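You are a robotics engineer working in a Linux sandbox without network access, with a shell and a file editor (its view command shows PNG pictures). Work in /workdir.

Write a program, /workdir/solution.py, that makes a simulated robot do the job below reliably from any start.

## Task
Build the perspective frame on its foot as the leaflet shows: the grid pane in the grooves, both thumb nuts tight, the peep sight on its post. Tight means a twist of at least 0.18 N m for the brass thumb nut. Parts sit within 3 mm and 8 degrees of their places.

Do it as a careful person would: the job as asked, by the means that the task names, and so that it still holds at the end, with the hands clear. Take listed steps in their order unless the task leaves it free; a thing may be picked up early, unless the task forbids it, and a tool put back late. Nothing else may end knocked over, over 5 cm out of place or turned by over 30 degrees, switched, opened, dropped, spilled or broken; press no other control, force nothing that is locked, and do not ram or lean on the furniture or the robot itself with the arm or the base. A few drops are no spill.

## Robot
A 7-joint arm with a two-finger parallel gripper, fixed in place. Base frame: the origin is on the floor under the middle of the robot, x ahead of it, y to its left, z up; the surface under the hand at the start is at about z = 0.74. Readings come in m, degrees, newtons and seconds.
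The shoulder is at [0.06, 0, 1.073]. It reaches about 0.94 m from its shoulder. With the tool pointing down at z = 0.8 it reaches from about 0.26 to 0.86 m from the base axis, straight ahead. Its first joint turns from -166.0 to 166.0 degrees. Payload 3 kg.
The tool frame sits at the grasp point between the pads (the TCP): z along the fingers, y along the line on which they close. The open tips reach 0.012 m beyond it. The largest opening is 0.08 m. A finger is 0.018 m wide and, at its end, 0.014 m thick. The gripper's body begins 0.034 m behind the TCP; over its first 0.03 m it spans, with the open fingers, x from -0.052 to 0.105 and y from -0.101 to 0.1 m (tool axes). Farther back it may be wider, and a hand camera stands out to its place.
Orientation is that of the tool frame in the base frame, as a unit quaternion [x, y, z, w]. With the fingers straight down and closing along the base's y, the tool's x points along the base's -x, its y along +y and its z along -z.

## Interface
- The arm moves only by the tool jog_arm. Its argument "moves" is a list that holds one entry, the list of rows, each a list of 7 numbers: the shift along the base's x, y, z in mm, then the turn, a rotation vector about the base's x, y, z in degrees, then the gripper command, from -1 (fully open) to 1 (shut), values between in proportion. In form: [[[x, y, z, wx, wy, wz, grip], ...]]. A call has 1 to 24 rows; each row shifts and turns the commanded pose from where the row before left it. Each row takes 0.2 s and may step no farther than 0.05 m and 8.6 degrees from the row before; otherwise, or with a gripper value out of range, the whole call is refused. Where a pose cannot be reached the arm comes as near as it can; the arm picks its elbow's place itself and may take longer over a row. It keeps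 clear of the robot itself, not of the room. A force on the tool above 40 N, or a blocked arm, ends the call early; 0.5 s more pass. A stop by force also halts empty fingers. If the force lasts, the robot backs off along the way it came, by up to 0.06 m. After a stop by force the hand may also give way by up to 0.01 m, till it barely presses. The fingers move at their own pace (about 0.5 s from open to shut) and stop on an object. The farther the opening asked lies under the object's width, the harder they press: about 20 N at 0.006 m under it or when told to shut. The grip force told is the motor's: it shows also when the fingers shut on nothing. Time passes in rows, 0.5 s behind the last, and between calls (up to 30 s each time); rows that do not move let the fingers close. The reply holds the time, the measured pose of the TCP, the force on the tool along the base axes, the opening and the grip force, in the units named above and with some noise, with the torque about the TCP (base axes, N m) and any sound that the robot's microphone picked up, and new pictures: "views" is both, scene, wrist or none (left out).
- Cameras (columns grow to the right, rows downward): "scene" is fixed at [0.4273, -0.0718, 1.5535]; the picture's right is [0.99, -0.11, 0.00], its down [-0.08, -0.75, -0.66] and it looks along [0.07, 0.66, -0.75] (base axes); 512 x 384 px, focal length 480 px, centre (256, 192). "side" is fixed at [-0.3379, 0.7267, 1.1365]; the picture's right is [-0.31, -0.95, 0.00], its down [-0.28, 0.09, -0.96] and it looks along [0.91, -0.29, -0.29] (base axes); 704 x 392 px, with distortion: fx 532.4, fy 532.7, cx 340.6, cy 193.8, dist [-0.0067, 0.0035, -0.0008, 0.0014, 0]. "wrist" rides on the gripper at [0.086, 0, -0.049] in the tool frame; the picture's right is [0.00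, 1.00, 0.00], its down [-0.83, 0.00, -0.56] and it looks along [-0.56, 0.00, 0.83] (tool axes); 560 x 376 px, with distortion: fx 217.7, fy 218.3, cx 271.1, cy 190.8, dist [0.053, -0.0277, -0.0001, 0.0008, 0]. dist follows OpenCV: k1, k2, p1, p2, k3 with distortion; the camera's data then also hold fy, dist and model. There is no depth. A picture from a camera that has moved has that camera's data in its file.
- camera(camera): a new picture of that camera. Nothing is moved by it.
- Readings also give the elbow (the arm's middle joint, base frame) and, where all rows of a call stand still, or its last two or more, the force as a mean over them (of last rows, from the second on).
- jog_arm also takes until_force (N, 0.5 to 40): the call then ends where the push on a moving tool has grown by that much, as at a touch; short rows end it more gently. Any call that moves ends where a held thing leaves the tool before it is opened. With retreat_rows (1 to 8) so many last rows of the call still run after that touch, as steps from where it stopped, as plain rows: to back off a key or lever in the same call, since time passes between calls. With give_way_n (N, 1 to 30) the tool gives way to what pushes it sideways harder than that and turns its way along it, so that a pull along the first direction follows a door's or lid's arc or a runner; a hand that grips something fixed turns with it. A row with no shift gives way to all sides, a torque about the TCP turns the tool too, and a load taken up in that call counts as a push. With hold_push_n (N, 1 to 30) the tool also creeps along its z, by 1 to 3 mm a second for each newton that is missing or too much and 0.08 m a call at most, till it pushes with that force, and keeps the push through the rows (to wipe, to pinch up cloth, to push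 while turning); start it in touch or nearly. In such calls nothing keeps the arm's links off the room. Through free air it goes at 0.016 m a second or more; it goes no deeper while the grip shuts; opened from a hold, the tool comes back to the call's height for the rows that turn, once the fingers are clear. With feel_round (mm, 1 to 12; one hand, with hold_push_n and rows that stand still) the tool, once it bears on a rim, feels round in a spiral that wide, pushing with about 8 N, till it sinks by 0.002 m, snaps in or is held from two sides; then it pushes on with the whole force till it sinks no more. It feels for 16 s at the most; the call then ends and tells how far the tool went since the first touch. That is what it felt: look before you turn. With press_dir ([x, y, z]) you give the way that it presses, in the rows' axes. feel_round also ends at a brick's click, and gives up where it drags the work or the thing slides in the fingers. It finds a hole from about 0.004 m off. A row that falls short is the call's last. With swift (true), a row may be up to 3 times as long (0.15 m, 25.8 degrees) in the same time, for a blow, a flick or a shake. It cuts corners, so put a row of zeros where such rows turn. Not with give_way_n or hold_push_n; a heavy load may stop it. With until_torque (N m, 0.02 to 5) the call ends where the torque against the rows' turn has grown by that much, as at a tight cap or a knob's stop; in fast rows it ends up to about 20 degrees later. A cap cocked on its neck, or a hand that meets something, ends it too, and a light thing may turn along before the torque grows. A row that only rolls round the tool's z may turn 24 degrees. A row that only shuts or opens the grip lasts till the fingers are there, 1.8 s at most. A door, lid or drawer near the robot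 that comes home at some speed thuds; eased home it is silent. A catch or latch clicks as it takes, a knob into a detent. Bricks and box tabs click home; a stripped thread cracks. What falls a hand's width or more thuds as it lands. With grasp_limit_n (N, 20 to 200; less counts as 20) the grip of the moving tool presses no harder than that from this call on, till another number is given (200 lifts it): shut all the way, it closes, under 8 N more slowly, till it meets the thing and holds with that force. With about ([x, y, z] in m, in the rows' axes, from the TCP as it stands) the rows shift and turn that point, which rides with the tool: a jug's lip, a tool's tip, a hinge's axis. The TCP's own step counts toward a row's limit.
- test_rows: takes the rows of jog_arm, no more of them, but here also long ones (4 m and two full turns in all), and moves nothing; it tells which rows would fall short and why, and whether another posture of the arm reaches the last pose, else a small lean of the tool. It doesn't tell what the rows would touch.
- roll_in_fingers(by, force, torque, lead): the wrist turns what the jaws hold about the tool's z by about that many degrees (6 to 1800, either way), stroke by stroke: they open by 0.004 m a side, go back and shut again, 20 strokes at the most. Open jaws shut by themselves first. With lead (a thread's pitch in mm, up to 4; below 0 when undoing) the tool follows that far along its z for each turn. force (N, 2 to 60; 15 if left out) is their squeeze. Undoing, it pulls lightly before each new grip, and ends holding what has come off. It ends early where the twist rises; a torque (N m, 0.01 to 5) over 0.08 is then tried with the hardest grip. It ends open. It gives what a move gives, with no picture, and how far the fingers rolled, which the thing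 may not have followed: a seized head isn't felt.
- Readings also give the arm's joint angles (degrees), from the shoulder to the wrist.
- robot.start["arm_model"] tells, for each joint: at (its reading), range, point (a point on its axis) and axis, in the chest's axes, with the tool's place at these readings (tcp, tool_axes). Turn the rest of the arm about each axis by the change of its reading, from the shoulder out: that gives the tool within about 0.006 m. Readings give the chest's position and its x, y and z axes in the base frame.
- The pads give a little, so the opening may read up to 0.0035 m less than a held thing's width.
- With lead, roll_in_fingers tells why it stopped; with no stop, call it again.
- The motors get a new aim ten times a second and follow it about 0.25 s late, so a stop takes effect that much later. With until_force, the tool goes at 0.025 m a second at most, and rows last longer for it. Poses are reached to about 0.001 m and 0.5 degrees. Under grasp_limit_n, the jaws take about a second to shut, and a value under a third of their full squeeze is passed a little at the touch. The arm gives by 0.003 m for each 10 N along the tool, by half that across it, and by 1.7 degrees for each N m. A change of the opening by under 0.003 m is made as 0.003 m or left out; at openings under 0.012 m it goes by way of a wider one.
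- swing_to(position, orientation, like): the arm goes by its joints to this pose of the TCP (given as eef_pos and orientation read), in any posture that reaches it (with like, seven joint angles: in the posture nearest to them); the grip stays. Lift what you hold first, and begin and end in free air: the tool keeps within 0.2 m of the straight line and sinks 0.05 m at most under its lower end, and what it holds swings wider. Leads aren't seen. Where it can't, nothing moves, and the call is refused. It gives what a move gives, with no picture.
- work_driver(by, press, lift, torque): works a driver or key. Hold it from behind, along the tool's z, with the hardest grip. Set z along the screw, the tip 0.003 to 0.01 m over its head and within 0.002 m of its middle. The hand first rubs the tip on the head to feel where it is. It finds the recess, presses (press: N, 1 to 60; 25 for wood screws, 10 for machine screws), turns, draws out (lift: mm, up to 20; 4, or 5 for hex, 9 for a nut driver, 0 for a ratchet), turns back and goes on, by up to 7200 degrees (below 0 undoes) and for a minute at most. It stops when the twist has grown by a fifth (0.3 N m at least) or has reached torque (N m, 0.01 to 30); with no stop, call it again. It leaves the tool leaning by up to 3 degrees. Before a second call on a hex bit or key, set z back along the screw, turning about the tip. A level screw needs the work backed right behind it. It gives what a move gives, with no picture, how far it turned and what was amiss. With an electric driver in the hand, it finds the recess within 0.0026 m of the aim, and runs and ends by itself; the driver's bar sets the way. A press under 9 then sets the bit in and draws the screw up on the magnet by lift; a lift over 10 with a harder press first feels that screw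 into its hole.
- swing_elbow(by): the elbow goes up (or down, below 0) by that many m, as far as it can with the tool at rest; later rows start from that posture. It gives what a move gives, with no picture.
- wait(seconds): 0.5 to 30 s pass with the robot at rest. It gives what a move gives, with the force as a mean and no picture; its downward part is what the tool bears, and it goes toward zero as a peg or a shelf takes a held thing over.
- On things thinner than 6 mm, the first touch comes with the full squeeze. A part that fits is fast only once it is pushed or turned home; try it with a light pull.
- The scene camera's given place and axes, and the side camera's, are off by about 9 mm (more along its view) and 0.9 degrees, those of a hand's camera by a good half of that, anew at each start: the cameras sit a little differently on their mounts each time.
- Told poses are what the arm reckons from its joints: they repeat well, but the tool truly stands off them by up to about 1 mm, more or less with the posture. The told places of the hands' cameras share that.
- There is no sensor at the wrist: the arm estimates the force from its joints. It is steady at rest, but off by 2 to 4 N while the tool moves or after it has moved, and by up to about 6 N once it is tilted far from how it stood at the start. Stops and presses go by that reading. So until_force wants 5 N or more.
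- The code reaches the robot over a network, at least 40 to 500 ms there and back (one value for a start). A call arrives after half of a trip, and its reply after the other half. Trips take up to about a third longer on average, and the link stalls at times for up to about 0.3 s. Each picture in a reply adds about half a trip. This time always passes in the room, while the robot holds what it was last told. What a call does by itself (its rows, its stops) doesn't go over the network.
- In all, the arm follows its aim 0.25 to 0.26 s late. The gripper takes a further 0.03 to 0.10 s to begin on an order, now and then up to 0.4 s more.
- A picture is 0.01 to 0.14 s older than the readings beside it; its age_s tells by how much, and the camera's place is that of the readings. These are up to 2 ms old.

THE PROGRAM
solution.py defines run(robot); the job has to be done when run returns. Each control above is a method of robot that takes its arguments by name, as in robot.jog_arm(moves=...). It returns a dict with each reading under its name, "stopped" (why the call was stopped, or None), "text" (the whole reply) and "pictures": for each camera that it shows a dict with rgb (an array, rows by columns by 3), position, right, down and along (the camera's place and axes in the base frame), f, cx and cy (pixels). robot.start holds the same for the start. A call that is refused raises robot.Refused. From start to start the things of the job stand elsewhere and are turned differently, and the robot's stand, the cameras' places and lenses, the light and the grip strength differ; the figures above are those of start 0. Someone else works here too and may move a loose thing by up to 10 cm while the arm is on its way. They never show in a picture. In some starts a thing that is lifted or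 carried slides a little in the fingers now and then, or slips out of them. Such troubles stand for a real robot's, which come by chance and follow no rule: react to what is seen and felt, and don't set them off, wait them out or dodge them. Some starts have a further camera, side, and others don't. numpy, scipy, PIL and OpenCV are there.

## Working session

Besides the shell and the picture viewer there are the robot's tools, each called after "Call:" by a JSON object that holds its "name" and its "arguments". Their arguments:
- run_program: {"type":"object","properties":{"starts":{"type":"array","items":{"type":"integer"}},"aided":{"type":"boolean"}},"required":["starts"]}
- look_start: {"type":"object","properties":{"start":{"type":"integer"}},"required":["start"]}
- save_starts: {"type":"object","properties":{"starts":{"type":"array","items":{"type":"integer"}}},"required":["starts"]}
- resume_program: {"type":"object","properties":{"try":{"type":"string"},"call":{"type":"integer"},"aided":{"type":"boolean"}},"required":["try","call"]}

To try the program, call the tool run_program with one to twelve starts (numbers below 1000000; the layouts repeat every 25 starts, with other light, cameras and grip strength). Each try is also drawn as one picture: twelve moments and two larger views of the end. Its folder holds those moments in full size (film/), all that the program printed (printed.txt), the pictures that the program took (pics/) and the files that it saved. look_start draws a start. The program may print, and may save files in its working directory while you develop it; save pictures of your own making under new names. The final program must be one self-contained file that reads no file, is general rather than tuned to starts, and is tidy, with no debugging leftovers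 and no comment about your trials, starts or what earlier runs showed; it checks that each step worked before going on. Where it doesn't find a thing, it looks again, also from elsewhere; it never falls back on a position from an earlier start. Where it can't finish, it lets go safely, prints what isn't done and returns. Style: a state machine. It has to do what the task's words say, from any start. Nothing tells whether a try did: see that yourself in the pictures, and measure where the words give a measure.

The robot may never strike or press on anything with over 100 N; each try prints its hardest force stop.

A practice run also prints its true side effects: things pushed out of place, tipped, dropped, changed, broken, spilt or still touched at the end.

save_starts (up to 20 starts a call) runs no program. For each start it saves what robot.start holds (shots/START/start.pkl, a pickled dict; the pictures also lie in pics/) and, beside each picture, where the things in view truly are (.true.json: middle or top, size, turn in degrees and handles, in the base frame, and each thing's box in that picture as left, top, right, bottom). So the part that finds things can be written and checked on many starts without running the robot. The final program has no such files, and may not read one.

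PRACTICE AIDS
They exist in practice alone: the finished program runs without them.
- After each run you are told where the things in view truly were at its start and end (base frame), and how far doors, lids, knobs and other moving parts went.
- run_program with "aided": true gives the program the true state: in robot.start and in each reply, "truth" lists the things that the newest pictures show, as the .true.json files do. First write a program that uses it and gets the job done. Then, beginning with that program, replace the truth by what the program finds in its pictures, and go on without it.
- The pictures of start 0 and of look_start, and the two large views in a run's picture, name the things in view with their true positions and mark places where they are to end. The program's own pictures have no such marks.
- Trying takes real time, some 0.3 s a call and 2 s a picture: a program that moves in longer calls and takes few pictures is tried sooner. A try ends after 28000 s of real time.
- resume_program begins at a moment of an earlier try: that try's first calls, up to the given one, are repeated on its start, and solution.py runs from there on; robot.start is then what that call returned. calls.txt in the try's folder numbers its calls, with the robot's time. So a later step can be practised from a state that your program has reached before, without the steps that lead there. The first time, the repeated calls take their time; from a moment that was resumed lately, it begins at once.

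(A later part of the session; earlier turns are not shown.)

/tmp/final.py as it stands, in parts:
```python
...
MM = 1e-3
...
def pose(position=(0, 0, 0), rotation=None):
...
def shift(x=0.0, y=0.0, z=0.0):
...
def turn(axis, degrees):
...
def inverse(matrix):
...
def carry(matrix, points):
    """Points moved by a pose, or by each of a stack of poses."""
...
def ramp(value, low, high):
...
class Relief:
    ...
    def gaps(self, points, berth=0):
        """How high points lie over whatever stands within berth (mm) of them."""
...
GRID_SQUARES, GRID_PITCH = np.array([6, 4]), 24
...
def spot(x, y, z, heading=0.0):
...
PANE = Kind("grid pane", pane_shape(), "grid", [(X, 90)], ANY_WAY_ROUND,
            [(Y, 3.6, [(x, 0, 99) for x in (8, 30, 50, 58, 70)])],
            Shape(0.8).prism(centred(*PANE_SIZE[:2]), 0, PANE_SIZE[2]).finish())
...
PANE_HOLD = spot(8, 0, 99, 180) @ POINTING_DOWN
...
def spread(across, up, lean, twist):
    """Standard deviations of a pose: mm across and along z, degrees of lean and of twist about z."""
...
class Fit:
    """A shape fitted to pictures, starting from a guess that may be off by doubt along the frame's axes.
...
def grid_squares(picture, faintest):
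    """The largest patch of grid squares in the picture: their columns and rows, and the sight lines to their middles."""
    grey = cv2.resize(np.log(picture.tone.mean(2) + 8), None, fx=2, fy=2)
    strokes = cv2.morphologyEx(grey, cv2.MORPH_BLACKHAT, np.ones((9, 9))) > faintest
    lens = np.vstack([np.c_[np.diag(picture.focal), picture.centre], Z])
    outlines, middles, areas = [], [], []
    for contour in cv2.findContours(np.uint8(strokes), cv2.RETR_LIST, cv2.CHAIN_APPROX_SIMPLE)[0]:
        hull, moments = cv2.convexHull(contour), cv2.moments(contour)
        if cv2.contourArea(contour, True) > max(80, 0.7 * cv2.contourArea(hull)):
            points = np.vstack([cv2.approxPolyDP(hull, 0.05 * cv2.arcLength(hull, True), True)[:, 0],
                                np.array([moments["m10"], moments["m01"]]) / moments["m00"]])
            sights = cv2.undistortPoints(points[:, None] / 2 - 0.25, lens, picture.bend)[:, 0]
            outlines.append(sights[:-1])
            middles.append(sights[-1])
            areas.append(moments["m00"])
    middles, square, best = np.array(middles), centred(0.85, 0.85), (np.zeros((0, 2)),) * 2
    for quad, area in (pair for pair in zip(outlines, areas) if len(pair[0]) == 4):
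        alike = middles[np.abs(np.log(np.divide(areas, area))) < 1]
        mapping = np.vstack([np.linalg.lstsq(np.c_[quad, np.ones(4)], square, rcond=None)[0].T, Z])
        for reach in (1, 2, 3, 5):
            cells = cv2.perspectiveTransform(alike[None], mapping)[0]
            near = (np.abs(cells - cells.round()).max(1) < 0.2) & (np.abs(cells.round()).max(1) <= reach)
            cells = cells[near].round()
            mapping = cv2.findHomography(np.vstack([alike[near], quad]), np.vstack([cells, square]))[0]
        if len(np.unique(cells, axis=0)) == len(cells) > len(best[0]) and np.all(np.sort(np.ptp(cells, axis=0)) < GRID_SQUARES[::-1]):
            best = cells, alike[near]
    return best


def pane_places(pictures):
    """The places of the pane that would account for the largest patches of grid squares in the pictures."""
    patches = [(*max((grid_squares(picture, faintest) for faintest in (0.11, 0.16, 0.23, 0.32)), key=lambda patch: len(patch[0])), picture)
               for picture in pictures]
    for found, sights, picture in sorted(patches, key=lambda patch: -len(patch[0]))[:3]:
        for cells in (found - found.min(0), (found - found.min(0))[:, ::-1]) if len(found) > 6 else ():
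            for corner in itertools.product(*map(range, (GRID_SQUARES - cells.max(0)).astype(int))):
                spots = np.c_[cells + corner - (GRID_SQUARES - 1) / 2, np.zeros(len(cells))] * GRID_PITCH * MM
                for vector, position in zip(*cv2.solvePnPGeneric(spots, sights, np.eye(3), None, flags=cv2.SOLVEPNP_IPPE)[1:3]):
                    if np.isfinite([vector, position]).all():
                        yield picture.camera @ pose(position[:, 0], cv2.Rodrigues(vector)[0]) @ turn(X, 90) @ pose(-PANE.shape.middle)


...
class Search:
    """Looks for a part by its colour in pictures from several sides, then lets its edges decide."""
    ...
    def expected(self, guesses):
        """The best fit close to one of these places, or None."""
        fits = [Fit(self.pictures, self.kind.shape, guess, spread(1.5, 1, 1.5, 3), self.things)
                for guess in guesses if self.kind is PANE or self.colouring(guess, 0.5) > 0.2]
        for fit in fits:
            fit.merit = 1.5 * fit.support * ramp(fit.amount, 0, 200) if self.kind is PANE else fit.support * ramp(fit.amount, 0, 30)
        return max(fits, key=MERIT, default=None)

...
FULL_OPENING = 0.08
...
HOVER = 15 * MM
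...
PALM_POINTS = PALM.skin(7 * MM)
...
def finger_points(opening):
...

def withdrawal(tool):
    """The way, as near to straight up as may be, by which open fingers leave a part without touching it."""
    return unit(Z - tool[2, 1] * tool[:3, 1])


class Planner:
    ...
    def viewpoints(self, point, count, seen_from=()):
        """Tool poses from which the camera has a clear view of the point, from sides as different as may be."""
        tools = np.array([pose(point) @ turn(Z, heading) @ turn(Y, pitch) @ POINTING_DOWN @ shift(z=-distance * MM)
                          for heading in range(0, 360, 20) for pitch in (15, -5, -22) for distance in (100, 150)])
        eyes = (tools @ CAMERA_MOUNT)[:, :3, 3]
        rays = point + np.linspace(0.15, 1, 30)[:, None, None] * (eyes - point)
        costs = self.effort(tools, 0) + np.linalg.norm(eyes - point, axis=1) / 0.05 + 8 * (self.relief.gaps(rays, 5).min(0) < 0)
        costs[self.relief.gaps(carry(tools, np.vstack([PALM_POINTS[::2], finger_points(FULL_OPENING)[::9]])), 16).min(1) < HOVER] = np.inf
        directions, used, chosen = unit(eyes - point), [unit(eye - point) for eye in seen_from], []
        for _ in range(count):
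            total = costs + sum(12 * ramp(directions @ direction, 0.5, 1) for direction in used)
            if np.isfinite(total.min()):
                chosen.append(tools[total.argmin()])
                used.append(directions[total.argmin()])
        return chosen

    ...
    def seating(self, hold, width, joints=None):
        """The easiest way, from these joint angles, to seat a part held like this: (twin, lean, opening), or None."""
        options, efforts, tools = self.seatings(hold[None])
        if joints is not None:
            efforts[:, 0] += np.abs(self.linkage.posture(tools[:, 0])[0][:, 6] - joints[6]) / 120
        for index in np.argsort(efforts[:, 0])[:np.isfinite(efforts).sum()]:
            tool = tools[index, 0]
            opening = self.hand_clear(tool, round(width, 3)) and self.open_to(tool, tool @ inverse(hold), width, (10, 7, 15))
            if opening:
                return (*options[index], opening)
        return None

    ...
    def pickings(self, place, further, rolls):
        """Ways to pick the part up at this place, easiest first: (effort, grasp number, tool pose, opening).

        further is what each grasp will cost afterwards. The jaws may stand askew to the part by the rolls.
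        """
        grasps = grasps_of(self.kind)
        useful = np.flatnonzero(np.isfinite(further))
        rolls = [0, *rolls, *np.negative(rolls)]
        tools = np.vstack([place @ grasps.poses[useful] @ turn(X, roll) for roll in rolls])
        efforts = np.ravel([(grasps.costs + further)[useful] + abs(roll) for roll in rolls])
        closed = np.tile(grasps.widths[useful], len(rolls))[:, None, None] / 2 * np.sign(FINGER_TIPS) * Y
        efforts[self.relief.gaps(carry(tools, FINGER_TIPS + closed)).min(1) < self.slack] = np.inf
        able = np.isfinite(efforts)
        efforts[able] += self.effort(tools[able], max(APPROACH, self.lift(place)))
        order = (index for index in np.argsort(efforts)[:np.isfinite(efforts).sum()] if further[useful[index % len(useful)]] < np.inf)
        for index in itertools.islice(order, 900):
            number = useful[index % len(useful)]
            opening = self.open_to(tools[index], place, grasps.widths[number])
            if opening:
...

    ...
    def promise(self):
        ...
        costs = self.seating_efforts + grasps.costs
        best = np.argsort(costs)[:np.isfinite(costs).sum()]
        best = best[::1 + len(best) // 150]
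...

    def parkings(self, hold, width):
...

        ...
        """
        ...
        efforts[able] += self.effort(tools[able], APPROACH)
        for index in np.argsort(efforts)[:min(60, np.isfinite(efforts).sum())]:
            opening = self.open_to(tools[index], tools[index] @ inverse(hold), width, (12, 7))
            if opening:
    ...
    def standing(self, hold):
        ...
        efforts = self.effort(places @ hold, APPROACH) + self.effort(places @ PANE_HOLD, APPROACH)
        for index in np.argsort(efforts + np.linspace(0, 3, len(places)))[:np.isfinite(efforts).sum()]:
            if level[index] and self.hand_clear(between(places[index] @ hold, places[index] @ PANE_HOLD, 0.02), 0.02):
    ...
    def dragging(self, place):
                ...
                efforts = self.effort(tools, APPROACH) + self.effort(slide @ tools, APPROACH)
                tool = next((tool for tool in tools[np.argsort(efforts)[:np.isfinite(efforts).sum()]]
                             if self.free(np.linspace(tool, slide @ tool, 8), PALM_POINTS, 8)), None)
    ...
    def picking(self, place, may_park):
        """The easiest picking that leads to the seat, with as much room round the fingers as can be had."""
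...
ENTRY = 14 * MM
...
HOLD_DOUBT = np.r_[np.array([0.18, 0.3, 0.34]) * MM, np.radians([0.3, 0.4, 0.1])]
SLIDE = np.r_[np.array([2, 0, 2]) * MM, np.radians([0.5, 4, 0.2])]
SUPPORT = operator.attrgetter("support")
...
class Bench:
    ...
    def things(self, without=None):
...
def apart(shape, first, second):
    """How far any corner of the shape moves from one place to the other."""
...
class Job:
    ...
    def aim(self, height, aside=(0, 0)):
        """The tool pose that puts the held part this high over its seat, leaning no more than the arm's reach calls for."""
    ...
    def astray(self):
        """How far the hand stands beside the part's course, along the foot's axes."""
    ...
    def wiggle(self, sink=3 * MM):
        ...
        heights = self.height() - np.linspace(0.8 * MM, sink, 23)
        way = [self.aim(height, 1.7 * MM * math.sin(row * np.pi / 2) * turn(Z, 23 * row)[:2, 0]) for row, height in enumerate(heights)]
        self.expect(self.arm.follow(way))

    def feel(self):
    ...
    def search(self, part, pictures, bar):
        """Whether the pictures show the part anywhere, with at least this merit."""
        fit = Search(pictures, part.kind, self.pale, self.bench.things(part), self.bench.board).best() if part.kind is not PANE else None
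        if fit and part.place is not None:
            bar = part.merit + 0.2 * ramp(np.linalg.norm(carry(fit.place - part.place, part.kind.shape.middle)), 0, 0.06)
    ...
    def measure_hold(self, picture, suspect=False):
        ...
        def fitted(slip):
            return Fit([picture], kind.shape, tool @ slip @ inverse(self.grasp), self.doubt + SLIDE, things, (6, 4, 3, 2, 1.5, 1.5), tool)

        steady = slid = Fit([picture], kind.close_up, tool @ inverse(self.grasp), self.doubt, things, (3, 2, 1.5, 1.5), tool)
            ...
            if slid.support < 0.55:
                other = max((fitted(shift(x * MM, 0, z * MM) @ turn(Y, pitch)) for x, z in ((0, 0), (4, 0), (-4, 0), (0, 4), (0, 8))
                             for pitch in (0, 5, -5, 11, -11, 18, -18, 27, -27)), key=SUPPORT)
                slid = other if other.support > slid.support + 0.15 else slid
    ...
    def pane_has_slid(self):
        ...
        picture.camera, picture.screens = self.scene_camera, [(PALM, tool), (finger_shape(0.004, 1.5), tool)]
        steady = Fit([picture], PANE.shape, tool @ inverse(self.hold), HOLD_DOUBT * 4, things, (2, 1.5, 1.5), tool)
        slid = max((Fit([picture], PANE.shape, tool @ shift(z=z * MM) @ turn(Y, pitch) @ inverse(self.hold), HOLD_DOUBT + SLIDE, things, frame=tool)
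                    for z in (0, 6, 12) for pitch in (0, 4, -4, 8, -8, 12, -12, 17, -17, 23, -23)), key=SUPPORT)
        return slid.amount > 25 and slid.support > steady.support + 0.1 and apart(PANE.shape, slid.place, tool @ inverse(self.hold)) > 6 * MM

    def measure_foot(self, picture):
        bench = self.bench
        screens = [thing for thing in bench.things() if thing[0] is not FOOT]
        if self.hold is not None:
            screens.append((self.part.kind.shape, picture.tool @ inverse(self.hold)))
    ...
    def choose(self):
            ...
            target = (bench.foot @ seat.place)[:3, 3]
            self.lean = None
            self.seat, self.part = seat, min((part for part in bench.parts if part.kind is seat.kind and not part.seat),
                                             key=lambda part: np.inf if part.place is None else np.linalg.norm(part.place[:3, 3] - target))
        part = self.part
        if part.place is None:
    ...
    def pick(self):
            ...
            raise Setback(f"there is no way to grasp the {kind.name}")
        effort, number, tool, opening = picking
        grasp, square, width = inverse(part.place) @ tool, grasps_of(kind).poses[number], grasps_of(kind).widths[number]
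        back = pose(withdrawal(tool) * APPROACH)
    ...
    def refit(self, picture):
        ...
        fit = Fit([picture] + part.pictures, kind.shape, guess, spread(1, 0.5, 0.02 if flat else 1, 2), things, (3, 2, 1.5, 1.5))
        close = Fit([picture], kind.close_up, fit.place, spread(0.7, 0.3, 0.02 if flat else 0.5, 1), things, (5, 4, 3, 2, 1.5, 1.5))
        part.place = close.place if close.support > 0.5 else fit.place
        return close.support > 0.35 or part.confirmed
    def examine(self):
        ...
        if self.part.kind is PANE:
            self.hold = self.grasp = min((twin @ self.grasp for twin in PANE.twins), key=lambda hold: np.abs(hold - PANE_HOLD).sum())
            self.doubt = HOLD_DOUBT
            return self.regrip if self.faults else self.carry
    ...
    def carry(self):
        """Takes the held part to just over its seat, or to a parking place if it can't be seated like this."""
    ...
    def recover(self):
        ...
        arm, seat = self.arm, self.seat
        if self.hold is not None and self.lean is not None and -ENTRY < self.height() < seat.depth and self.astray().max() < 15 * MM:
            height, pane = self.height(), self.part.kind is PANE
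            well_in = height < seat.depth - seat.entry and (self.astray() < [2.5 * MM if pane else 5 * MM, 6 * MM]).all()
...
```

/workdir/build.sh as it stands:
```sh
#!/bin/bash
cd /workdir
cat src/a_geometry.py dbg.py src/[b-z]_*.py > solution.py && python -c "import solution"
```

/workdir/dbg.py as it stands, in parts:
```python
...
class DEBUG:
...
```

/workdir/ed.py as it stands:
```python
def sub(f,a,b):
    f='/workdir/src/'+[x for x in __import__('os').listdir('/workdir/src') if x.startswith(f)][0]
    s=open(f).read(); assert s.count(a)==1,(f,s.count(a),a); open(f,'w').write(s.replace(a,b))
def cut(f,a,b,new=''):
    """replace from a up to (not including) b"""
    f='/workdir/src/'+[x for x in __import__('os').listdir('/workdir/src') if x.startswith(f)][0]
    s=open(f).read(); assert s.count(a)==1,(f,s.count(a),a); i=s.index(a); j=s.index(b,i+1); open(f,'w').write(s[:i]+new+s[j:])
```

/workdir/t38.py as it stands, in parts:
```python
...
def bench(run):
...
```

```bash
cd /workdir; cat > fix5.py <<'EOF'
from ed import *
sub('c_','''        if len(np.unique(cells, axis=0)) == len(cells) > len(best[0]) and np.all(np.sort(np.ptp(cells, axis=0)) < GRID_SQUARES[::-1]):
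            best = cells, alike[near]
''','''        distinct = len(np.unique(cells, axis=0)) == len(cells)
        if distinct and len(cells) > len(best[0]) and np.all(np.sort(np.ptp(cells, axis=0)) < GRID_SQUARES[::-1]):
            best = cells, alike[near]
''')
sub('c_','''    patches = [(*max((grid_squares(picture, faintest) for faintest in (0.11, 0.16, 0.23, 0.32)), key=lambda patch: len(patch[0])), picture)
               for picture in pictures]
    for found, sights, picture in sorted(patches, key=lambda patch: -len(patch[0]))[:3]:
''','''    def size(patch):
        return len(patch[0])

    patches = [(*max((grid_squares(picture, faintest) for faintest in (0.11, 0.16, 0.23, 0.32)), key=size), picture)
               for picture in pictures]
    for found, sights, picture in sorted(patches, key=size, reverse=True)[:3]:
''')
sub('c_','''                        yield picture.camera @ pose(position[:, 0], cv2.Rodrigues(vector)[0]) @ turn(X, 90) @ pose(-PANE.shape.middle)
''','''                        grid = picture.camera @ pose(position[:, 0], cv2.Rodrigues(vector)[0])
                        yield grid @ turn(X, 90) @ pose(-PANE.shape.middle)
''')
sub('c_','''        for fit in fits:
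            fit.merit = 1.5 * fit.support * ramp(fit.amount, 0, 200) if self.kind is PANE else fit.support * ramp(fit.amount, 0, 30)
''','''        weight, plenty = (1.5, 200) if self.kind is PANE else (1, 30)
        for fit in fits:
            fit.merit = weight * fit.support * ramp(fit.amount, 0, plenty)
''')
sub('e_','''        costs[self.relief.gaps(carry(tools, np.vstack([PALM_POINTS[::2], finger_points(FULL_OPENING)[::9]])), 16).min(1) < HOVER] = np.inf
''','''        hand = np.vstack([PALM_POINTS[::2], finger_points(FULL_OPENING)[::9]])
        costs[self.relief.gaps(carry(tools, hand), 16).min(1) < HOVER] = np.inf
''')
sub('e_','''        order = (index for index in np.argsort(efforts)[:np.isfinite(efforts).sum()] if further[useful[index % len(useful)]] < np.inf)
''','''        order = (index for index in easiest(efforts) if further[useful[index % len(useful)]] < np.inf)
''')
sub('e_','''def withdrawal(tool):''','''def easiest(efforts):
    """The indices of the finite efforts, the smallest first."""
    return np.argsort(efforts)[:np.isfinite(efforts).sum()]


def withdrawal(tool):''')
sub('e_','for index in np.argsort(efforts[:, 0])[:np.isfinite(efforts).sum()]:','for index in easiest(efforts[:, 0]):')
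sub('e_','best = np.argsort(costs)[:np.isfinite(costs).sum()]','best = easiest(costs)')
sub('e_','for index in np.argsort(efforts)[:min(60, np.isfinite(efforts).sum())]:','for index in easiest(efforts)[:60]:')
sub('e_','for index in np.argsort(efforts + np.linspace(0, 3, len(places)))[:np.isfinite(efforts).sum()]:','for index in easiest(efforts + np.linspace(0, 3, len(places))):')
sub('e_','tools[np.argsort(efforts)[:np.isfinite(efforts).sum()]]','tools[easiest(efforts)]')
sub('f_','''        way = [self.aim(height, 1.7 * MM * math.sin(row * np.pi / 2) * turn(Z, 23 * row)[:2, 0]) for row, height in enumerate(heights)]
''','''        way = [self.aim(height, 1.7 * MM * math.sin(row * np.pi / 2) * turn(Z, 23 * row)[:2, 0])
               for row, height in enumerate(heights)]
''')
sub('f_','''        fit = Search(pictures, part.kind, self.pale, self.bench.things(part), self.bench.board).best() if part.kind is not PANE else None
''','''        bench = self.bench
        fit = None if part.kind is PANE else Search(pictures, part.kind, self.pale, bench.things(part), bench.board).best()
''')
sub('f_','''            return Fit([picture], kind.shape, tool @ slip @ inverse(self.grasp), self.doubt + SLIDE, things, (6, 4, 3, 2, 1.5, 1.5), tool)
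''','''            guess = tool @ slip @ inverse(self.grasp)
            return Fit([picture], kind.shape, guess, self.doubt + SLIDE, things, (6, 4, 3, 2, 1.5, 1.5), tool)
''')
sub('f_','''                other = max((fitted(shift(x * MM, 0, z * MM) @ turn(Y, pitch)) for x, z in ((0, 0), (4, 0), (-4, 0), (0, 4), (0, 8))
                             for pitch''','''                other = max((fitted(spot(x, 0, z) @ turn(Y, pitch)) for x, z in ((0, 0), (4, 0), (-4, 0), (0, 4), (0, 8))
                             for pitch''')
sub('f_','''        steady = Fit([picture], PANE.shape, tool @ inverse(self.hold), HOLD_DOUBT * 4, things, (2, 1.5, 1.5), tool)
        slid = max((Fit([picture], PANE.shape, tool @ shift(z=z * MM) @ turn(Y, pitch) @ inverse(self.hold), HOLD_DOUBT + SLIDE, things, frame=tool)
                    for z in (0, 6, 12) for pitch in (0, 4, -4, 8, -8, 12, -12, 17, -17, 23, -23)), key=SUPPORT)
''','''        place = tool @ inverse(self.hold)
        guesses = [tool @ shift(z=z * MM) @ turn(Y, pitch) @ inverse(self.hold)
                   for z in (0, 6, 12) for pitch in (0, 4, -4, 8, -8, 12, -12, 17, -17, 23, -23)]
        steady = Fit([picture], PANE.shape, place, HOLD_DOUBT * 4, things, (2, 1.5, 1.5), tool)
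        slid = max((Fit([picture], PANE.shape, guess, HOLD_DOUBT + SLIDE, things, frame=tool) for guess in guesses), key=SUPPORT)
''')
sub('f_','apart(PANE.shape, slid.place, tool @ inverse(self.hold)) > 6 * MM','apart(PANE.shape, slid.place, place) > 6 * MM')
sub('f_','''            self.lean = None
            self.seat, self.part = seat, min((part for part in bench.parts if part.kind is seat.kind and not part.seat),
                                             key=lambda part: np.inf if part.place is None else np.linalg.norm(part.place[:3, 3] - target))
''','''            self.seat, self.lean = seat, None
            self.part = min((part for part in bench.parts if part.kind is seat.kind and not part.seat),
                            key=lambda part: np.inf if part.place is None else np.linalg.norm(part.place[:3, 3] - target))
''')
sub('f_','''        close = Fit([picture], kind.close_up, fit.place, spread(0.7, 0.3, 0.02 if flat else 0.5, 1), things, (5, 4, 3, 2, 1.5, 1.5))
''','''        doubt = spread(0.7, 0.3, 0.02 if flat else 0.5, 1)
        close = Fit([picture], kind.close_up, fit.place, doubt, things, (5, 4, 3, 2, 1.5, 1.5))
''')
sub('f_','''            self.hold = self.grasp = min((twin @ self.grasp for twin in PANE.twins), key=lambda hold: np.abs(hold - PANE_HOLD).sum())
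''','''            holds = [twin @ self.grasp for twin in PANE.twins]
            self.hold = self.grasp = min(holds, key=lambda hold: np.abs(hold - PANE_HOLD).sum())
''')
sub('f_','''        if self.hold is not None and self.lean is not None and -ENTRY < self.height() < seat.depth and self.astray().max() < 15 * MM:
''','''        on_course = self.hold is not None and self.lean is not None
        if on_course and -ENTRY < self.height() < seat.depth and self.astray().max() < 15 * MM:
''')
sub('f_','''        effort, number, tool, opening = picking
''','''        _, number, tool, opening = picking
        effort = picking[0]  # DEBUG
''')
EOF
python fix5.py; ./final.sh /tmp/final.py; ./build.sh; cp -r src src_bak_2320; python t38.py 2>&1 | tail -5; python t37.py 2>&1 | tail -4
```

```text
once: []
2217 lines; longest 129 ; over 130: 0 ; over 120: 41
035_start424 flat 2 -83 0.1s slack 1.2 (-41.8,-128.7,43.5) z[ 0.34  0.54 -0.77] x-12 slant 40 askew 55 rise 83 hold [-44.   0. 108.] 20 op 0.036
035_start424 flat -74 -19 0.1s slack 1.2 (-141.7,-65.3,43.2) z[ 0.02  0.57 -0.82] x-2 slant 35 askew 55 rise 85 hold [-66.   0. 110.] 0 op 0.038
035_start424 flat 0 -20 none 0.0s drag 0.1s ('(0.0,-20.0,51.9) z[-0.  0. -1.] x-105', array([-14., -14.,   0.]))
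035_start424 flat 20 -45 0.1s slack 1.2 (48.9,-102.3,43.5) z[-0.47  0.17 -0.87] x-110 slant 30 askew 60 rise 90 hold [ 44.  -0. 110.] 0 op 0.042
035_start424 flat -220 -40 none 0.0s drag 0.0s None
035_start419 [18, 15, 0, 16, 22, 23, 22, 24, 24] 6 0.7 2.2 ('1.35 2612', array([-0.2, -0.7, -1. ]), 87, 93)
035_start420 [19, 11, 1, 3, 14, 22, 18, 18, 21] 6 0.8 2.0 ('1.33 1943', array([-0.1, -0.7,  0.3]), 91, 92)
035_start423 [7, 1, 0, 1, 8, 19, 16, 1, 24] 6 0.5 1.7 ('1.10 1535', array([ 0. ,  1.4, -0.3]), 118, 63)
035_start424 [1, 0, 0, 1, 9, 18, 3, 1, 5] 22 0.5 4.9 ('1.02 1334', array([ 0.9, -0.7,  0.4]), 55, 55)
```

Call:
{"name": "run_program", "arguments": {"starts": [500,501,502,503,504,505,506,507,508,509,510,511], "aided": false}}

```text
start 500: the program ran to its end; ended at 935 s after 252 calls; force stops 0; side effects: none; picture: runs/038_start500/film.png
truly, at the start (base frame, m): lipped sill middle [0.378, 0.675, 0.761], turned 45.0 degrees; head rail middle [0.332, 0.721, 0.758], turned 45.0 degrees; grooved stile middle [0.249, 0.734, 0.807], turned -45.0 degrees; grooved stile middle [0.32, 0.804, 0.807], turned -45.0 degrees; grid pane middle [0.732, 0.449, 0.81], turned -45.0 degrees; sight post middle [0.64, 0.414, 0.791], turned -45.0 degrees; peep sight middle [0.418, 0.343, 0.746], turned 133.0 degrees; brass thumb nut middle [0.668, 0.352, 0.759], turned 158.0 degrees; brass thumb nut middle [0.656, 0.281, 0.759], turned 149.0 degrees
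truly, at the end (base frame, m): lipped sill middle [0.54, 0.597, 0.785], turned -45.0 degrees; head rail middle [0.54, 0.597, 0.904], turned -45.0 degrees; grooved stile middle [0.478, 0.66, 0.843], turned -45.0 degrees; grooved stile middle [0.602, 0.536, 0.843], turned 136.0 degrees; grid pane middle [0.539, 0.598, 0.842], turned 135.0 degrees; sight post middle [0.45, 0.507, 0.797], turned -45.0 degrees; peep sight middle [0.45, 0.507, 0.844], turned -45.0 degrees; brass thumb nut middle [0.604, 0.534, 0.917], turned 143.0 degrees; brass thumb nut middle [0.477, 0.661, 0.917], turned 148.0 degrees; frame foot middle [0.498, 0.555, 0.835], turned -45.0 degrees; frame parts board middle [0.499, 0.555, 0.757], turned -45.0 degrees; perspective frame leaflet middle [0.691, 0.748, 0.873], turned -45.0 degrees
The frame is built.

start 501: the program ran to its end; ended at 1020 s after 247 calls; force stops 0; side effects: none; picture: runs/038_start501/film.png
truly, at the start (base frame, m): lipped sill middle [0.378, 0.691, 0.761], turned -148.0 degrees; head rail middle [0.162, 0.715, 0.746], turned -135.0 degrees; grooved stile middle [0.249, 0.734, 0.807], turned -45.0 degrees; grooved stile middle [0.32, 0.804, 0.807], turned -45.0 degrees; grid pane middle [0.732, 0.449, 0.81], turned -45.0 degrees; sight post middle [0.64, 0.414, 0.791], turned -45.0 degrees; peep sight middle [0.747, 0.333, 0.774], turned -68.0 degrees; brass thumb nut middle [0.595, 0.323, 0.759], turned 22.0 degrees; brass thumb nut middle [0.664, 0.227, 0.753], turned -24.0 degrees
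truly, at the end (base frame, m): lipped sill middle [0.541, 0.597, 0.785], turned 135.0 degrees; head rail middle [0.541, 0.598, 0.904], turned 135.0 degrees; grooved stile middle [0.478, 0.659, 0.843], turned -44.0 degrees; grooved stile middle [0.603, 0.535, 0.843], turned 135.0 degrees; grid pane middle [0.541, 0.597, 0.842], turned 135.0 degrees; sight post middle [0.45, 0.506, 0.797], turned -45.0 degrees; peep sight middle [0.45, 0.507, 0.844], turned -45.0 degrees; brass thumb nut middle [0.604, 0.534, 0.917], turned 13.0 degrees; brass thumb nut middle [0.477, 0.661, 0.917], turned 82.0 degrees; frame foot middle [0.498, 0.555, 0.835], turned -45.0 degrees; frame parts board middle [0.499, 0.555, 0.757], turned -45.0 degrees; perspective frame leaflet middle [0.675, 0.76, 0.873], turned -45.0 degrees
The frame is built.

start 502: the program ran to its end; ended at 952 s after 245 calls; force stops 0; side effects: none; picture: runs/038_start502/film.png
truly, at the start (base frame, m): lipped sill middle [0.378, 0.675, 0.761], turned 45.0 degrees; head rail middle [0.262, 0.556, 0.754], turned 141.0 degrees; grooved stile middle [0.249, 0.734, 0.807], turned -45.0 degrees; grooved stile middle [0.32, 0.804, 0.807], turned -45.0 degrees; grid pane middle [0.732, 0.449, 0.81], turned -45.0 degrees; sight post middle [0.64, 0.414, 0.791], turned -45.0 degrees; peep sight middle [0.549, 0.243, 0.746], turned -67.0 degrees; brass thumb nut middle [0.537, 0.341, 0.759], turned -127.0 degrees; brass thumb nut middle [0.721, 0.4, 0.759], turned -120.0 degrees
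truly, at the end (base frame, m): lipped sill middle [0.542, 0.598, 0.785], turned -45.0 degrees; head rail middle [0.542, 0.598, 0.904], turned 135.0 degrees; grooved stile middle [0.48, 0.66, 0.843], turned -43.0 degrees; grooved stile middle [0.603, 0.536, 0.843], turned 134.0 degrees; grid pane middle [0.542, 0.598, 0.842], turned 135.0 degrees; sight post middle [0.45, 0.508, 0.797], turned -45.0 degrees; peep sight middle [0.45, 0.508, 0.844], turned 135.0 degrees; brass thumb nut middle [0.478, 0.662, 0.917], turned -140.0 degrees; brass thumb nut middle [0.605, 0.534, 0.917], turned -131.0 degrees; frame foot middle [0.499, 0.555, 0.835], turned -45.0 degrees; frame parts board middle [0.499, 0.555, 0.757], turned -45.0 degrees; perspective frame leaflet middle [0.719, 0.72, 0.873], turned -46.0 degrees
The frame is built.

start 503: the program ran to its end; ended at 931 s after 239 calls; force stops 0; side effects: none; picture: runs/038_start503/film.png
truly, at the start (base frame, m): lipped sill middle [0.449, 0.605, 0.761], turned 45.0 degrees; head rail middle [0.403, 0.651, 0.758], turned 45.0 degrees; grooved stile middle [0.32, 0.663, 0.807], turned -45.0 degrees; grooved stile middle [0.391, 0.734, 0.807], turned -45.0 degrees; grid pane middle [0.803, 0.378, 0.81], turned -45.0 degrees; sight post middle [0.711, 0.343, 0.791], turned -45.0 degrees; peep sight middle [0.551, 0.303, 0.774], turned -32.0 degrees; brass thumb nut middle [0.746, 0.167, 0.75], turned -168.0 degrees; brass thumb nut middle [0.635, 0.305, 0.759], turned -47.0 degrees
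truly, at the end (base frame, m): lipped sill middle [0.612, 0.527, 0.785], turned -45.0 degrees; head rail middle [0.612, 0.528, 0.904], turned -45.0 degrees; grooved stile middle [0.55, 0.59, 0.843], turned -45.0 degrees; grooved stile middle [0.673, 0.466, 0.843], turned 135.0 degrees; grid pane middle [0.612, 0.528, 0.842], turned -45.0 degrees; sight post middle [0.521, 0.437, 0.797], turned -45.0 degrees; peep sight middle [0.521, 0.438, 0.844], turned -45.0 degrees; brass thumb nut middle [0.548, 0.591, 0.917], turned -159.0 degrees; brass thumb nut middle [0.675, 0.464, 0.917], turned -62.0 degrees; frame foot middle [0.569, 0.485, 0.835], turned -45.0 degrees; frame parts board middle [0.569, 0.484, 0.757], turned -45.0 degrees; perspective frame leaflet middle [0.77, 0.67, 0.873], turned -45.0 degrees
The frame is built.

start 504: the program ran to its end; ended at 1511 s after 363 calls; force stops 0; side effects: none; picture: runs/038_start504/film.png
truly, at the start (base frame, m): lipped sill middle [0.407, 0.66, 0.761], turned -129.0 degrees; head rail middle [0.379, 0.716, 0.758], turned 45.0 degrees; grooved stile middle [0.32, 0.734, 0.807], turned -45.0 degrees; grooved stile middle [0.391, 0.804, 0.807], turned -45.0 degrees; grid pane middle [0.803, 0.449, 0.81], turned -45.0 degrees; sight post middle [0.711, 0.414, 0.791], turned -45.0 degrees; peep sight middle [0.779, 0.296, 0.774], turned -92.0 degrees; brass thumb nut middle [0.73, 0.268, 0.759], turned -43.0 degrees; brass thumb nut middle [0.5, 0.409, 0.759], turned -152.0 degrees; frame foot middle [0.569, 0.555, 0.835], turned -45.0 degrees; frame parts board middle [0.569, 0.555, 0.757], turned -45.0 degrees
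truly, at the end (base frame, m): lipped sill middle [0.611, 0.598, 0.785], turned 135.0 degrees; head rail middle [0.611, 0.598, 0.904], turned 135.0 degrees; grooved stile middle [0.549, 0.66, 0.843], turned -47.0 degrees; grooved stile middle [0.673, 0.536, 0.843], turned 137.0 degrees; grid pane middle [0.611, 0.598, 0.842], turned -45.0 degrees; sight post middle [0.52, 0.508, 0.797], turned -45.0 degrees; peep sight middle [0.521, 0.508, 0.844], turned -45.0 degrees; brass thumb nut middle [0.547, 0.662, 0.917], turned -37.0 degrees; brass thumb nut middle [0.675, 0.534, 0.917], turned 170.0 degrees; frame foot middle [0.569, 0.556, 0.835], turned -45.0 degrees; frame parts board middle [0.569, 0.554, 0.757], turned -45.0 degrees; perspective frame leaflet middle [0.756, 0.742, 0.873], turned -45.0 degrees
Stopped because the left thumb nut does not get tight. Not done: the peep sight.

start 505: the program ran to its end; ended at 966 s after 264 calls; force stops 0; side effects: none; picture: runs/038_start505/film.png
truly, at the start (base frame, m): lipped sill middle [0.378, 0.675, 0.761], turned 45.0 degrees; head rail middle [0.253, 0.562, 0.749], turned 135.0 degrees; grooved stile middle [0.249, 0.734, 0.807], turned -45.0 degrees; grooved stile middle [0.32, 0.804, 0.807], turned -45.0 degrees; grid pane middle [0.732, 0.449, 0.81], turned -45.0 degrees; sight post middle [0.64, 0.414, 0.791], turned -45.0 degrees; peep sight middle [0.605, 0.288, 0.774], turned -112.0 degrees; brass thumb nut middle [0.483, 0.368, 0.759], turned 37.0 degrees; brass thumb nut middle [0.667, 0.231, 0.753], turned -77.0 degrees
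truly, at the end (base frame, m): lipped sill middle [0.541, 0.598, 0.785], turned -45.0 degrees; head rail middle [0.541, 0.598, 0.904], turned -45.0 degrees; grooved stile middle [0.479, 0.66, 0.843], turned -43.0 degrees; grooved stile middle [0.603, 0.536, 0.843], turned 134.0 degrees; grid pane middle [0.541, 0.598, 0.842], turned 135.0 degrees; sight post middle [0.451, 0.507, 0.797], turned -45.0 degrees; peep sight middle [0.451, 0.508, 0.844], turned -45.0 degrees; brass thumb nut middle [0.605, 0.534, 0.917], turned 15.0 degrees; brass thumb nut middle [0.477, 0.662, 0.917], turned -37.0 degrees; frame foot middle [0.498, 0.555, 0.835], turned -45.0 degrees; frame parts board middle [0.499, 0.555, 0.757], turned -45.0 degrees; perspective frame leaflet middle [0.686, 0.742, 0.873], turned -45.0 degrees
The frame is built.

start 506: the program ran to its end; ended at 870 s after 225 calls; force stops 0; side effects: none; picture: runs/038_start506/film.png
truly, at the start (base frame, m): lipped sill middle [0.449, 0.605, 0.761], turned 45.0 degrees; head rail middle [0.403, 0.651, 0.758], turned 45.0 degrees; grooved stile middle [0.32, 0.663, 0.807], turned -45.0 degrees; grooved stile middle [0.391, 0.734, 0.807], turned -45.0 degrees; grid pane middle [0.803, 0.378, 0.81], turned -45.0 degrees; sight post middle [0.711, 0.343, 0.791], turned -45.0 degrees; peep sight middle [0.738, 0.192, 0.774], turned -85.0 degrees; brass thumb nut middle [0.763, 0.235, 0.759], turned -175.0 degrees; brass thumb nut middle [0.55, 0.318, 0.759], turned -22.0 degrees
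truly, at the end (base frame, m): lipped sill middle [0.612, 0.526, 0.785], turned -45.0 degrees; head rail middle [0.612, 0.527, 0.904], turned -45.0 degrees; grooved stile middle [0.55, 0.589, 0.843], turned -45.0 degrees; grooved stile middle [0.674, 0.464, 0.843], turned 136.0 degrees; grid pane middle [0.612, 0.526, 0.842], turned -45.0 degrees; sight post middle [0.521, 0.436, 0.797], turned -45.0 degrees; peep sight middle [0.521, 0.436, 0.844], turned -45.0 degrees; brass thumb nut middle [0.548, 0.59, 0.917], turned -178.0 degrees; brass thumb nut middle [0.675, 0.463, 0.917], turned -59.0 degrees; frame foot middle [0.569, 0.484, 0.835], turned -45.0 degrees; frame parts board middle [0.569, 0.484, 0.757], turned -45.0 degrees; perspective frame leaflet middle [0.749, 0.684, 0.873], turned -45.0 degrees
The frame is built.

start 507: the program ran to its end; ended at 1084 s after 341 calls; force stops 0; side effects: none; picture: runs/038_start507/film.png
truly, at the start (base frame, m): lipped sill middle [0.343, 0.711, 0.761], turned 45.0 degrees; head rail middle [0.31, 0.785, 0.758], turned 57.0 degrees; grooved stile middle [0.214, 0.769, 0.807], turned -45.0 degrees; grooved stile middle [0.285, 0.84, 0.807], turned -45.0 degrees; grid pane middle [0.696, 0.484, 0.81], turned -45.0 degrees; sight post middle [0.605, 0.449, 0.791], turned -45.0 degrees; peep sight middle [0.544, 0.323, 0.774], turned -84.0 degrees; brass thumb nut middle [0.611, 0.287, 0.759], turned -66.0 degrees; brass thumb nut middle [0.475, 0.338, 0.753], turned -50.0 degrees
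truly, at the end (base frame, m): lipped sill middle [0.505, 0.633, 0.785], turned 135.0 degrees; head rail middle [0.505, 0.633, 0.904], turned 135.0 degrees; grooved stile middle [0.443, 0.695, 0.843], turned -44.0 degrees; grooved stile middle [0.567, 0.571, 0.843], turned 135.0 degrees; grid pane middle [0.505, 0.633, 0.842], turned 135.0 degrees; sight post middle [0.414, 0.543, 0.797], turned -45.0 degrees; peep sight middle [0.414, 0.543, 0.844], turned -45.0 degrees; brass thumb nut middle [0.441, 0.697, 0.917], turned -55.0 degrees; brass thumb nut middle [0.568, 0.569, 0.917], turned 141.0 degrees; frame foot middle [0.462, 0.59, 0.835], turned -45.0 degrees; frame parts board middle [0.463, 0.59, 0.757], turned -45.0 degrees; perspective frame leaflet middle [0.654, 0.789, 0.873], turned -45.0 degrees
The frame is built.

start 508: the program ran to its end; ended at 983 s after 264 calls; force stops 0; side effects: none; picture: runs/038_start508/film.png
truly, at the start (base frame, m): lipped sill middle [0.449, 0.605, 0.761], turned 45.0 degrees; head rail middle [0.508, 0.77, 0.758], turned 43.0 degrees; grooved stile middle [0.32, 0.663, 0.807], turned -45.0 degrees; grooved stile middle [0.391, 0.734, 0.807], turned -45.0 degrees; grid pane middle [0.803, 0.378, 0.81], turned -45.0 degrees; sight post middle [0.711, 0.343, 0.791], turned -45.0 degrees; peep sight middle [0.618, 0.293, 0.774], turned 45.0 degrees; brass thumb nut middle [0.512, 0.344, 0.759], turned -41.0 degrees; brass thumb nut middle [0.629, 0.217, 0.759], turned 80.0 degrees
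truly, at the end (base frame, m): lipped sill middle [0.612, 0.527, 0.785], turned 135.0 degrees; head rail middle [0.612, 0.527, 0.904], turned -45.0 degrees; grooved stile middle [0.55, 0.589, 0.843], turned -45.0 degrees; grooved stile middle [0.674, 0.465, 0.843], turned 134.0 degrees; grid pane middle [0.612, 0.527, 0.842], turned -45.0 degrees; sight post middle [0.521, 0.437, 0.797], turned -45.0 degrees; peep sight middle [0.522, 0.437, 0.844], turned 135.0 degrees; brass thumb nut middle [0.675, 0.463, 0.917], turned -90.0 degrees; brass thumb nut middle [0.548, 0.591, 0.917], turned 74.0 degrees; frame foot middle [0.569, 0.484, 0.835], turned -45.0 degrees; frame parts board middle [0.569, 0.484, 0.757], turned -45.0 degrees; perspective frame leaflet middle [0.756, 0.672, 0.873], turned -45.0 degrees
The frame is built.

start 509: the program ran to its end; ended at 1096 s after 304 calls; force stops 0; side effects: none; picture: runs/038_start509/film.png
truly, at the start (base frame, m): lipped sill middle [0.343, 0.711, 0.761], turned 45.0 degrees; head rail middle [0.337, 0.816, 0.758], turned -136.0 degrees; grooved stile middle [0.214, 0.769, 0.807], turned -45.0 degrees; grooved stile middle [0.285, 0.84, 0.807], turned -45.0 degrees; grid pane middle [0.696, 0.484, 0.81], turned -45.0 degrees; sight post middle [0.605, 0.449, 0.791], turned -45.0 degrees; peep sight middle [0.548, 0.305, 0.774], turned -54.0 degrees; brass thumb nut middle [0.414, 0.407, 0.752], turned 124.0 degrees; brass thumb nut middle [0.652, 0.426, 0.759], turned 91.0 degrees; frame foot middle [0.463, 0.59, 0.835], turned -45.0 degrees; frame parts board middle [0.463, 0.59, 0.757], turned -45.0 degrees
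truly, at the end (base frame, m): lipped sill middle [0.505, 0.633, 0.785], turned 135.0 degrees; head rail middle [0.505, 0.633, 0.904], turned -45.0 degrees; grooved stile middle [0.443, 0.695, 0.843], turned -46.0 degrees; grooved stile middle [0.567, 0.571, 0.843], turned 135.0 degrees; grid pane middle [0.505, 0.633, 0.842], turned 135.0 degrees; sight post middle [0.415, 0.543, 0.797], turned -45.0 degrees; peep sight middle [0.415, 0.543, 0.844], turned -45.0 degrees; brass thumb nut middle [0.442, 0.697, 0.917], turned 133.0 degrees; brass thumb nut middle [0.569, 0.569, 0.917], turned 77.0 degrees; frame foot middle [0.463, 0.591, 0.835], turned -45.0 degrees; frame parts board middle [0.463, 0.59, 0.757], turned -45.0 degrees; perspective frame leaflet middle [0.663, 0.77, 0.873], turned -46.0 degrees
The frame is built.

start 510: the program ran to its end; ended at 1096 s after 279 calls; force stops 0; side effects: none; picture: runs/038_start510/film.png
truly, at the start (base frame, m): lipped sill middle [0.52, 0.534, 0.761], turned 45.0 degrees; head rail middle [0.474, 0.58, 0.758], turned 45.0 degrees; grooved stile middle [0.391, 0.592, 0.807], turned -45.0 degrees; grooved stile middle [0.461, 0.663, 0.807], turned -45.0 degrees; grid pane middle [0.873, 0.308, 0.81], turned -45.0 degrees; sight post middle [0.781, 0.272, 0.791], turned -45.0 degrees; peep sight middle [0.668, 0.194, 0.774], turned -63.0 degrees; brass thumb nut middle [0.836, 0.113, 0.749], turned 66.0 degrees; brass thumb nut middle [0.732, 0.218, 0.759], turned 56.0 degrees
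truly, at the end (base frame, m): lipped sill middle [0.683, 0.456, 0.785], turned -45.0 degrees; head rail middle [0.683, 0.456, 0.904], turned -45.0 degrees; grooved stile middle [0.621, 0.518, 0.843], turned -46.0 degrees; grooved stile middle [0.745, 0.394, 0.843], turned 134.0 degrees; grid pane middle [0.683, 0.456, 0.842], turned -45.0 degrees; sight post middle [0.592, 0.366, 0.797], turned -45.0 degrees; peep sight middle [0.592, 0.366, 0.844], turned -45.0 degrees; brass thumb nut middle [0.619, 0.52, 0.917], turned -145.0 degrees; brass thumb nut middle [0.746, 0.392, 0.917], turned 32.0 degrees; frame foot middle [0.64, 0.414, 0.835], turned -45.0 degrees; frame parts board middle [0.64, 0.414, 0.757], turned -45.0 degrees; perspective frame leaflet middle [0.827, 0.601, 0.873], turned -45.0 degrees
The frame is built.

start 511: the program ran to its end; ended at 1256 s after 271 calls; force stops 0; side effects: none; picture: runs/038_start511/film.png
truly, at the start (base frame, m): lipped sill middle [0.378, 0.675, 0.761], turned 45.0 degrees; head rail middle [0.242, 0.573, 0.754], turned 145.0 degrees; grooved stile middle [0.249, 0.734, 0.807], turned -45.0 degrees; grooved stile middle [0.32, 0.804, 0.807], turned -45.0 degrees; grid pane middle [0.732, 0.449, 0.81], turned -45.0 degrees; sight post middle [0.64, 0.414, 0.791], turned -45.0 degrees; peep sight middle [0.672, 0.378, 0.774], turned -145.0 degrees; brass thumb nut middle [0.538, 0.309, 0.759], turned 175.0 degrees; brass thumb nut middle [0.445, 0.376, 0.752], turned 160.0 degrees; frame foot middle [0.499, 0.555, 0.835], turned -45.0 degrees; frame parts board middle [0.499, 0.555, 0.757], turned -45.0 degrees
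truly, at the end (base frame, m): lipped sill middle [0.541, 0.597, 0.785], turned -45.0 degrees; head rail middle [0.541, 0.597, 0.904], turned 135.0 degrees; grooved stile middle [0.479, 0.659, 0.843], turned -45.0 degrees; grooved stile middle [0.603, 0.536, 0.843], turned 134.0 degrees; grid pane middle [0.541, 0.598, 0.842], turned 135.0 degrees; sight post middle [0.451, 0.506, 0.797], turned -45.0 degrees; peep sight middle [0.451, 0.507, 0.844], turned -45.0 degrees; brass thumb nut middle [0.477, 0.661, 0.917], turned 171.0 degrees; brass thumb nut middle [0.605, 0.534, 0.917], turned 48.0 degrees; frame foot middle [0.499, 0.555, 0.835], turned -45.0 degrees; frame parts board middle [0.499, 0.555, 0.757], turned -45.0 degrees; perspective frame leaflet middle [0.686, 0.742, 0.873], turned -45.0 degrees
The frame is built.
```

```bash
cd /workdir; python ov.py 038 2>&1 | cut -c1-700; grep -l LATE runs/038*/debug.txt; tail -12 runs/038_start504/debug.txt | cut -c1-200
```

```text
500(L0) t935 r1637 S sill:pci rstil:pci lstil:pci gpane:pcsf hrail:pfpci rtnut:pct ltnut:pct post:pci psigh:pci
501(L1) t1019 r1842 S sill:pci rstil:pci lstil:pci gpane:pcs hrail:pci rtnut:pct ltnut:p~ckfpct post:pci psigh:pci
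502(L2) t952 r1738 S sill:pci rstil:pci lstil:pci gpane:pcs hrail:pci rtnut:pct ltnut:pct post:p~ci psigh:pfpc~ci
503(L3) t931 r1747 S sill:pci rstil:pci lstil:pci gpane:pcs hrail:pci rtnut:p~ct ltnut:pct post:pci psigh:pci
504(L4) t1511 r2598 S sill:pci rstil:pkfpci lstil:pci gpane:pcs!gcs hrail:pci rtnut:pct ltnut:pct!Rfpt post:pci psigh:pci
      126 grid pane does not go into its grooves  | 229 left thumb nut does not get tight 
505(L5) t966 r1696 S sill:pci rstil:pci lstil:pci gpane:pcgcs hrail:pckfpci rtnut:pct ltnut:pct post:pci psigh:pci
506(L6) t869 r1703 S sill:pci rstil:pci lstil:pci gpane:pcs hrail:pci rtnut:pct ltnut:pct post:pci psigh:pci
507(L7) t1084 r1884 S sill:pc~ckfpci rstil:pckfpci lstil:pci gpane:pcs hrail:pci rtnut:pckfpct ltnut:pct post:pci psigh:pc!R post: psigh:fpci
      292 peep sight slipped out of fingers 
508(L8) t983 r1768 S sill:pc~ckfpci~!f rstil:pci lstil:pci gpane:pcs hrail:pci rtnut:pct ltnut:pct post:pci psigh:pci
      61 sill does not go in 
509(L9) t1096 r1825 S sill:pc~ckfpci rstil:pckfpci lstil:pci gpane:pcs hrail:pci rtnut:pct ltnut:p~ckfpct post:pci psigh:pci
510(L10) t1096 r1919 S sill:pci rstil:pci lstil:pci gpane:pcs hrail:pci rtnut:pct ltnut:pckfpct post:pci psigh:pci
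511(L11) t1256 r2136 S sill:pci rstil:pci lstil:pci gpane:pcs hrail:pci rtnut:pckfpct ltnut:pct post:pci psigh:pci
runs/038_start504/debug.txt
  hold 0.76 [-0.03 0.20 -0.09 | -0.07 -0.32 0.00] slid 0.80 [1.06 0.20 -0.78 | -0.04 -2.14 0.01] 
  foot 0.91 78 [0.11 0.02 -0.04 | 0.00 -0.00 0.01]
== insert the peep sight call 356 real 2596
   .357 t1503 [ -0.5 -68.5 127.6] F [ 1.5  1.2 -0.3] T [-0.13  0.29  0.27] op 4.6 28 q [ 45  38   3  95  -2  48 -86]  
  over     [-0.03 -0.46 0.00 | -0.26 -0.03 0.07] h 14.2 (4.7) lean 0.1 t 1503 F [ 1.5  1.2 -0.3] 
== press the peep sight call 357 real 2598
   .358 t1506 [ -1.5 -67.5 112.5] F [0.4 0.6 0.4] T [-0.06  0.21  0.19] op 4.6 28 q [ 45  39   3  94  -3  47 -86] stopped in row 10: the force on the tool changed by as much as was asked; the commande
  lowered  [-1.03 0.60 0.00 | -0.16 0.01 0.07] h -0.9 (-10.4) lean 0.1 t 1506 F [0.4 0.6 0.4] : the force on the tool changed b
   .359 t1507 [ -0.3 -67.9 112.4] F [ 0.6  0.5 -0.4] T [-0.16  0.2   0.15] op 14.7 0 q [ 45  39   3  94  -3  46 -86]  
   .360 t1508 [ -0.3 -68.3 157.8] F [ 2.1  1.1 -0.5] T [-0.02  0.39  0.16] op 14.7 0 q [ 45  35   4  94  -3  51 -86]  
LATE
   .361 t1511 [ -0.1 -68.5 237.1] F [ 2.3 -0.5 -2.2] T [0.09 0.4  0.04] op 14.7 0 q [ 44  29   4  92  -3  60 -86]  
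```

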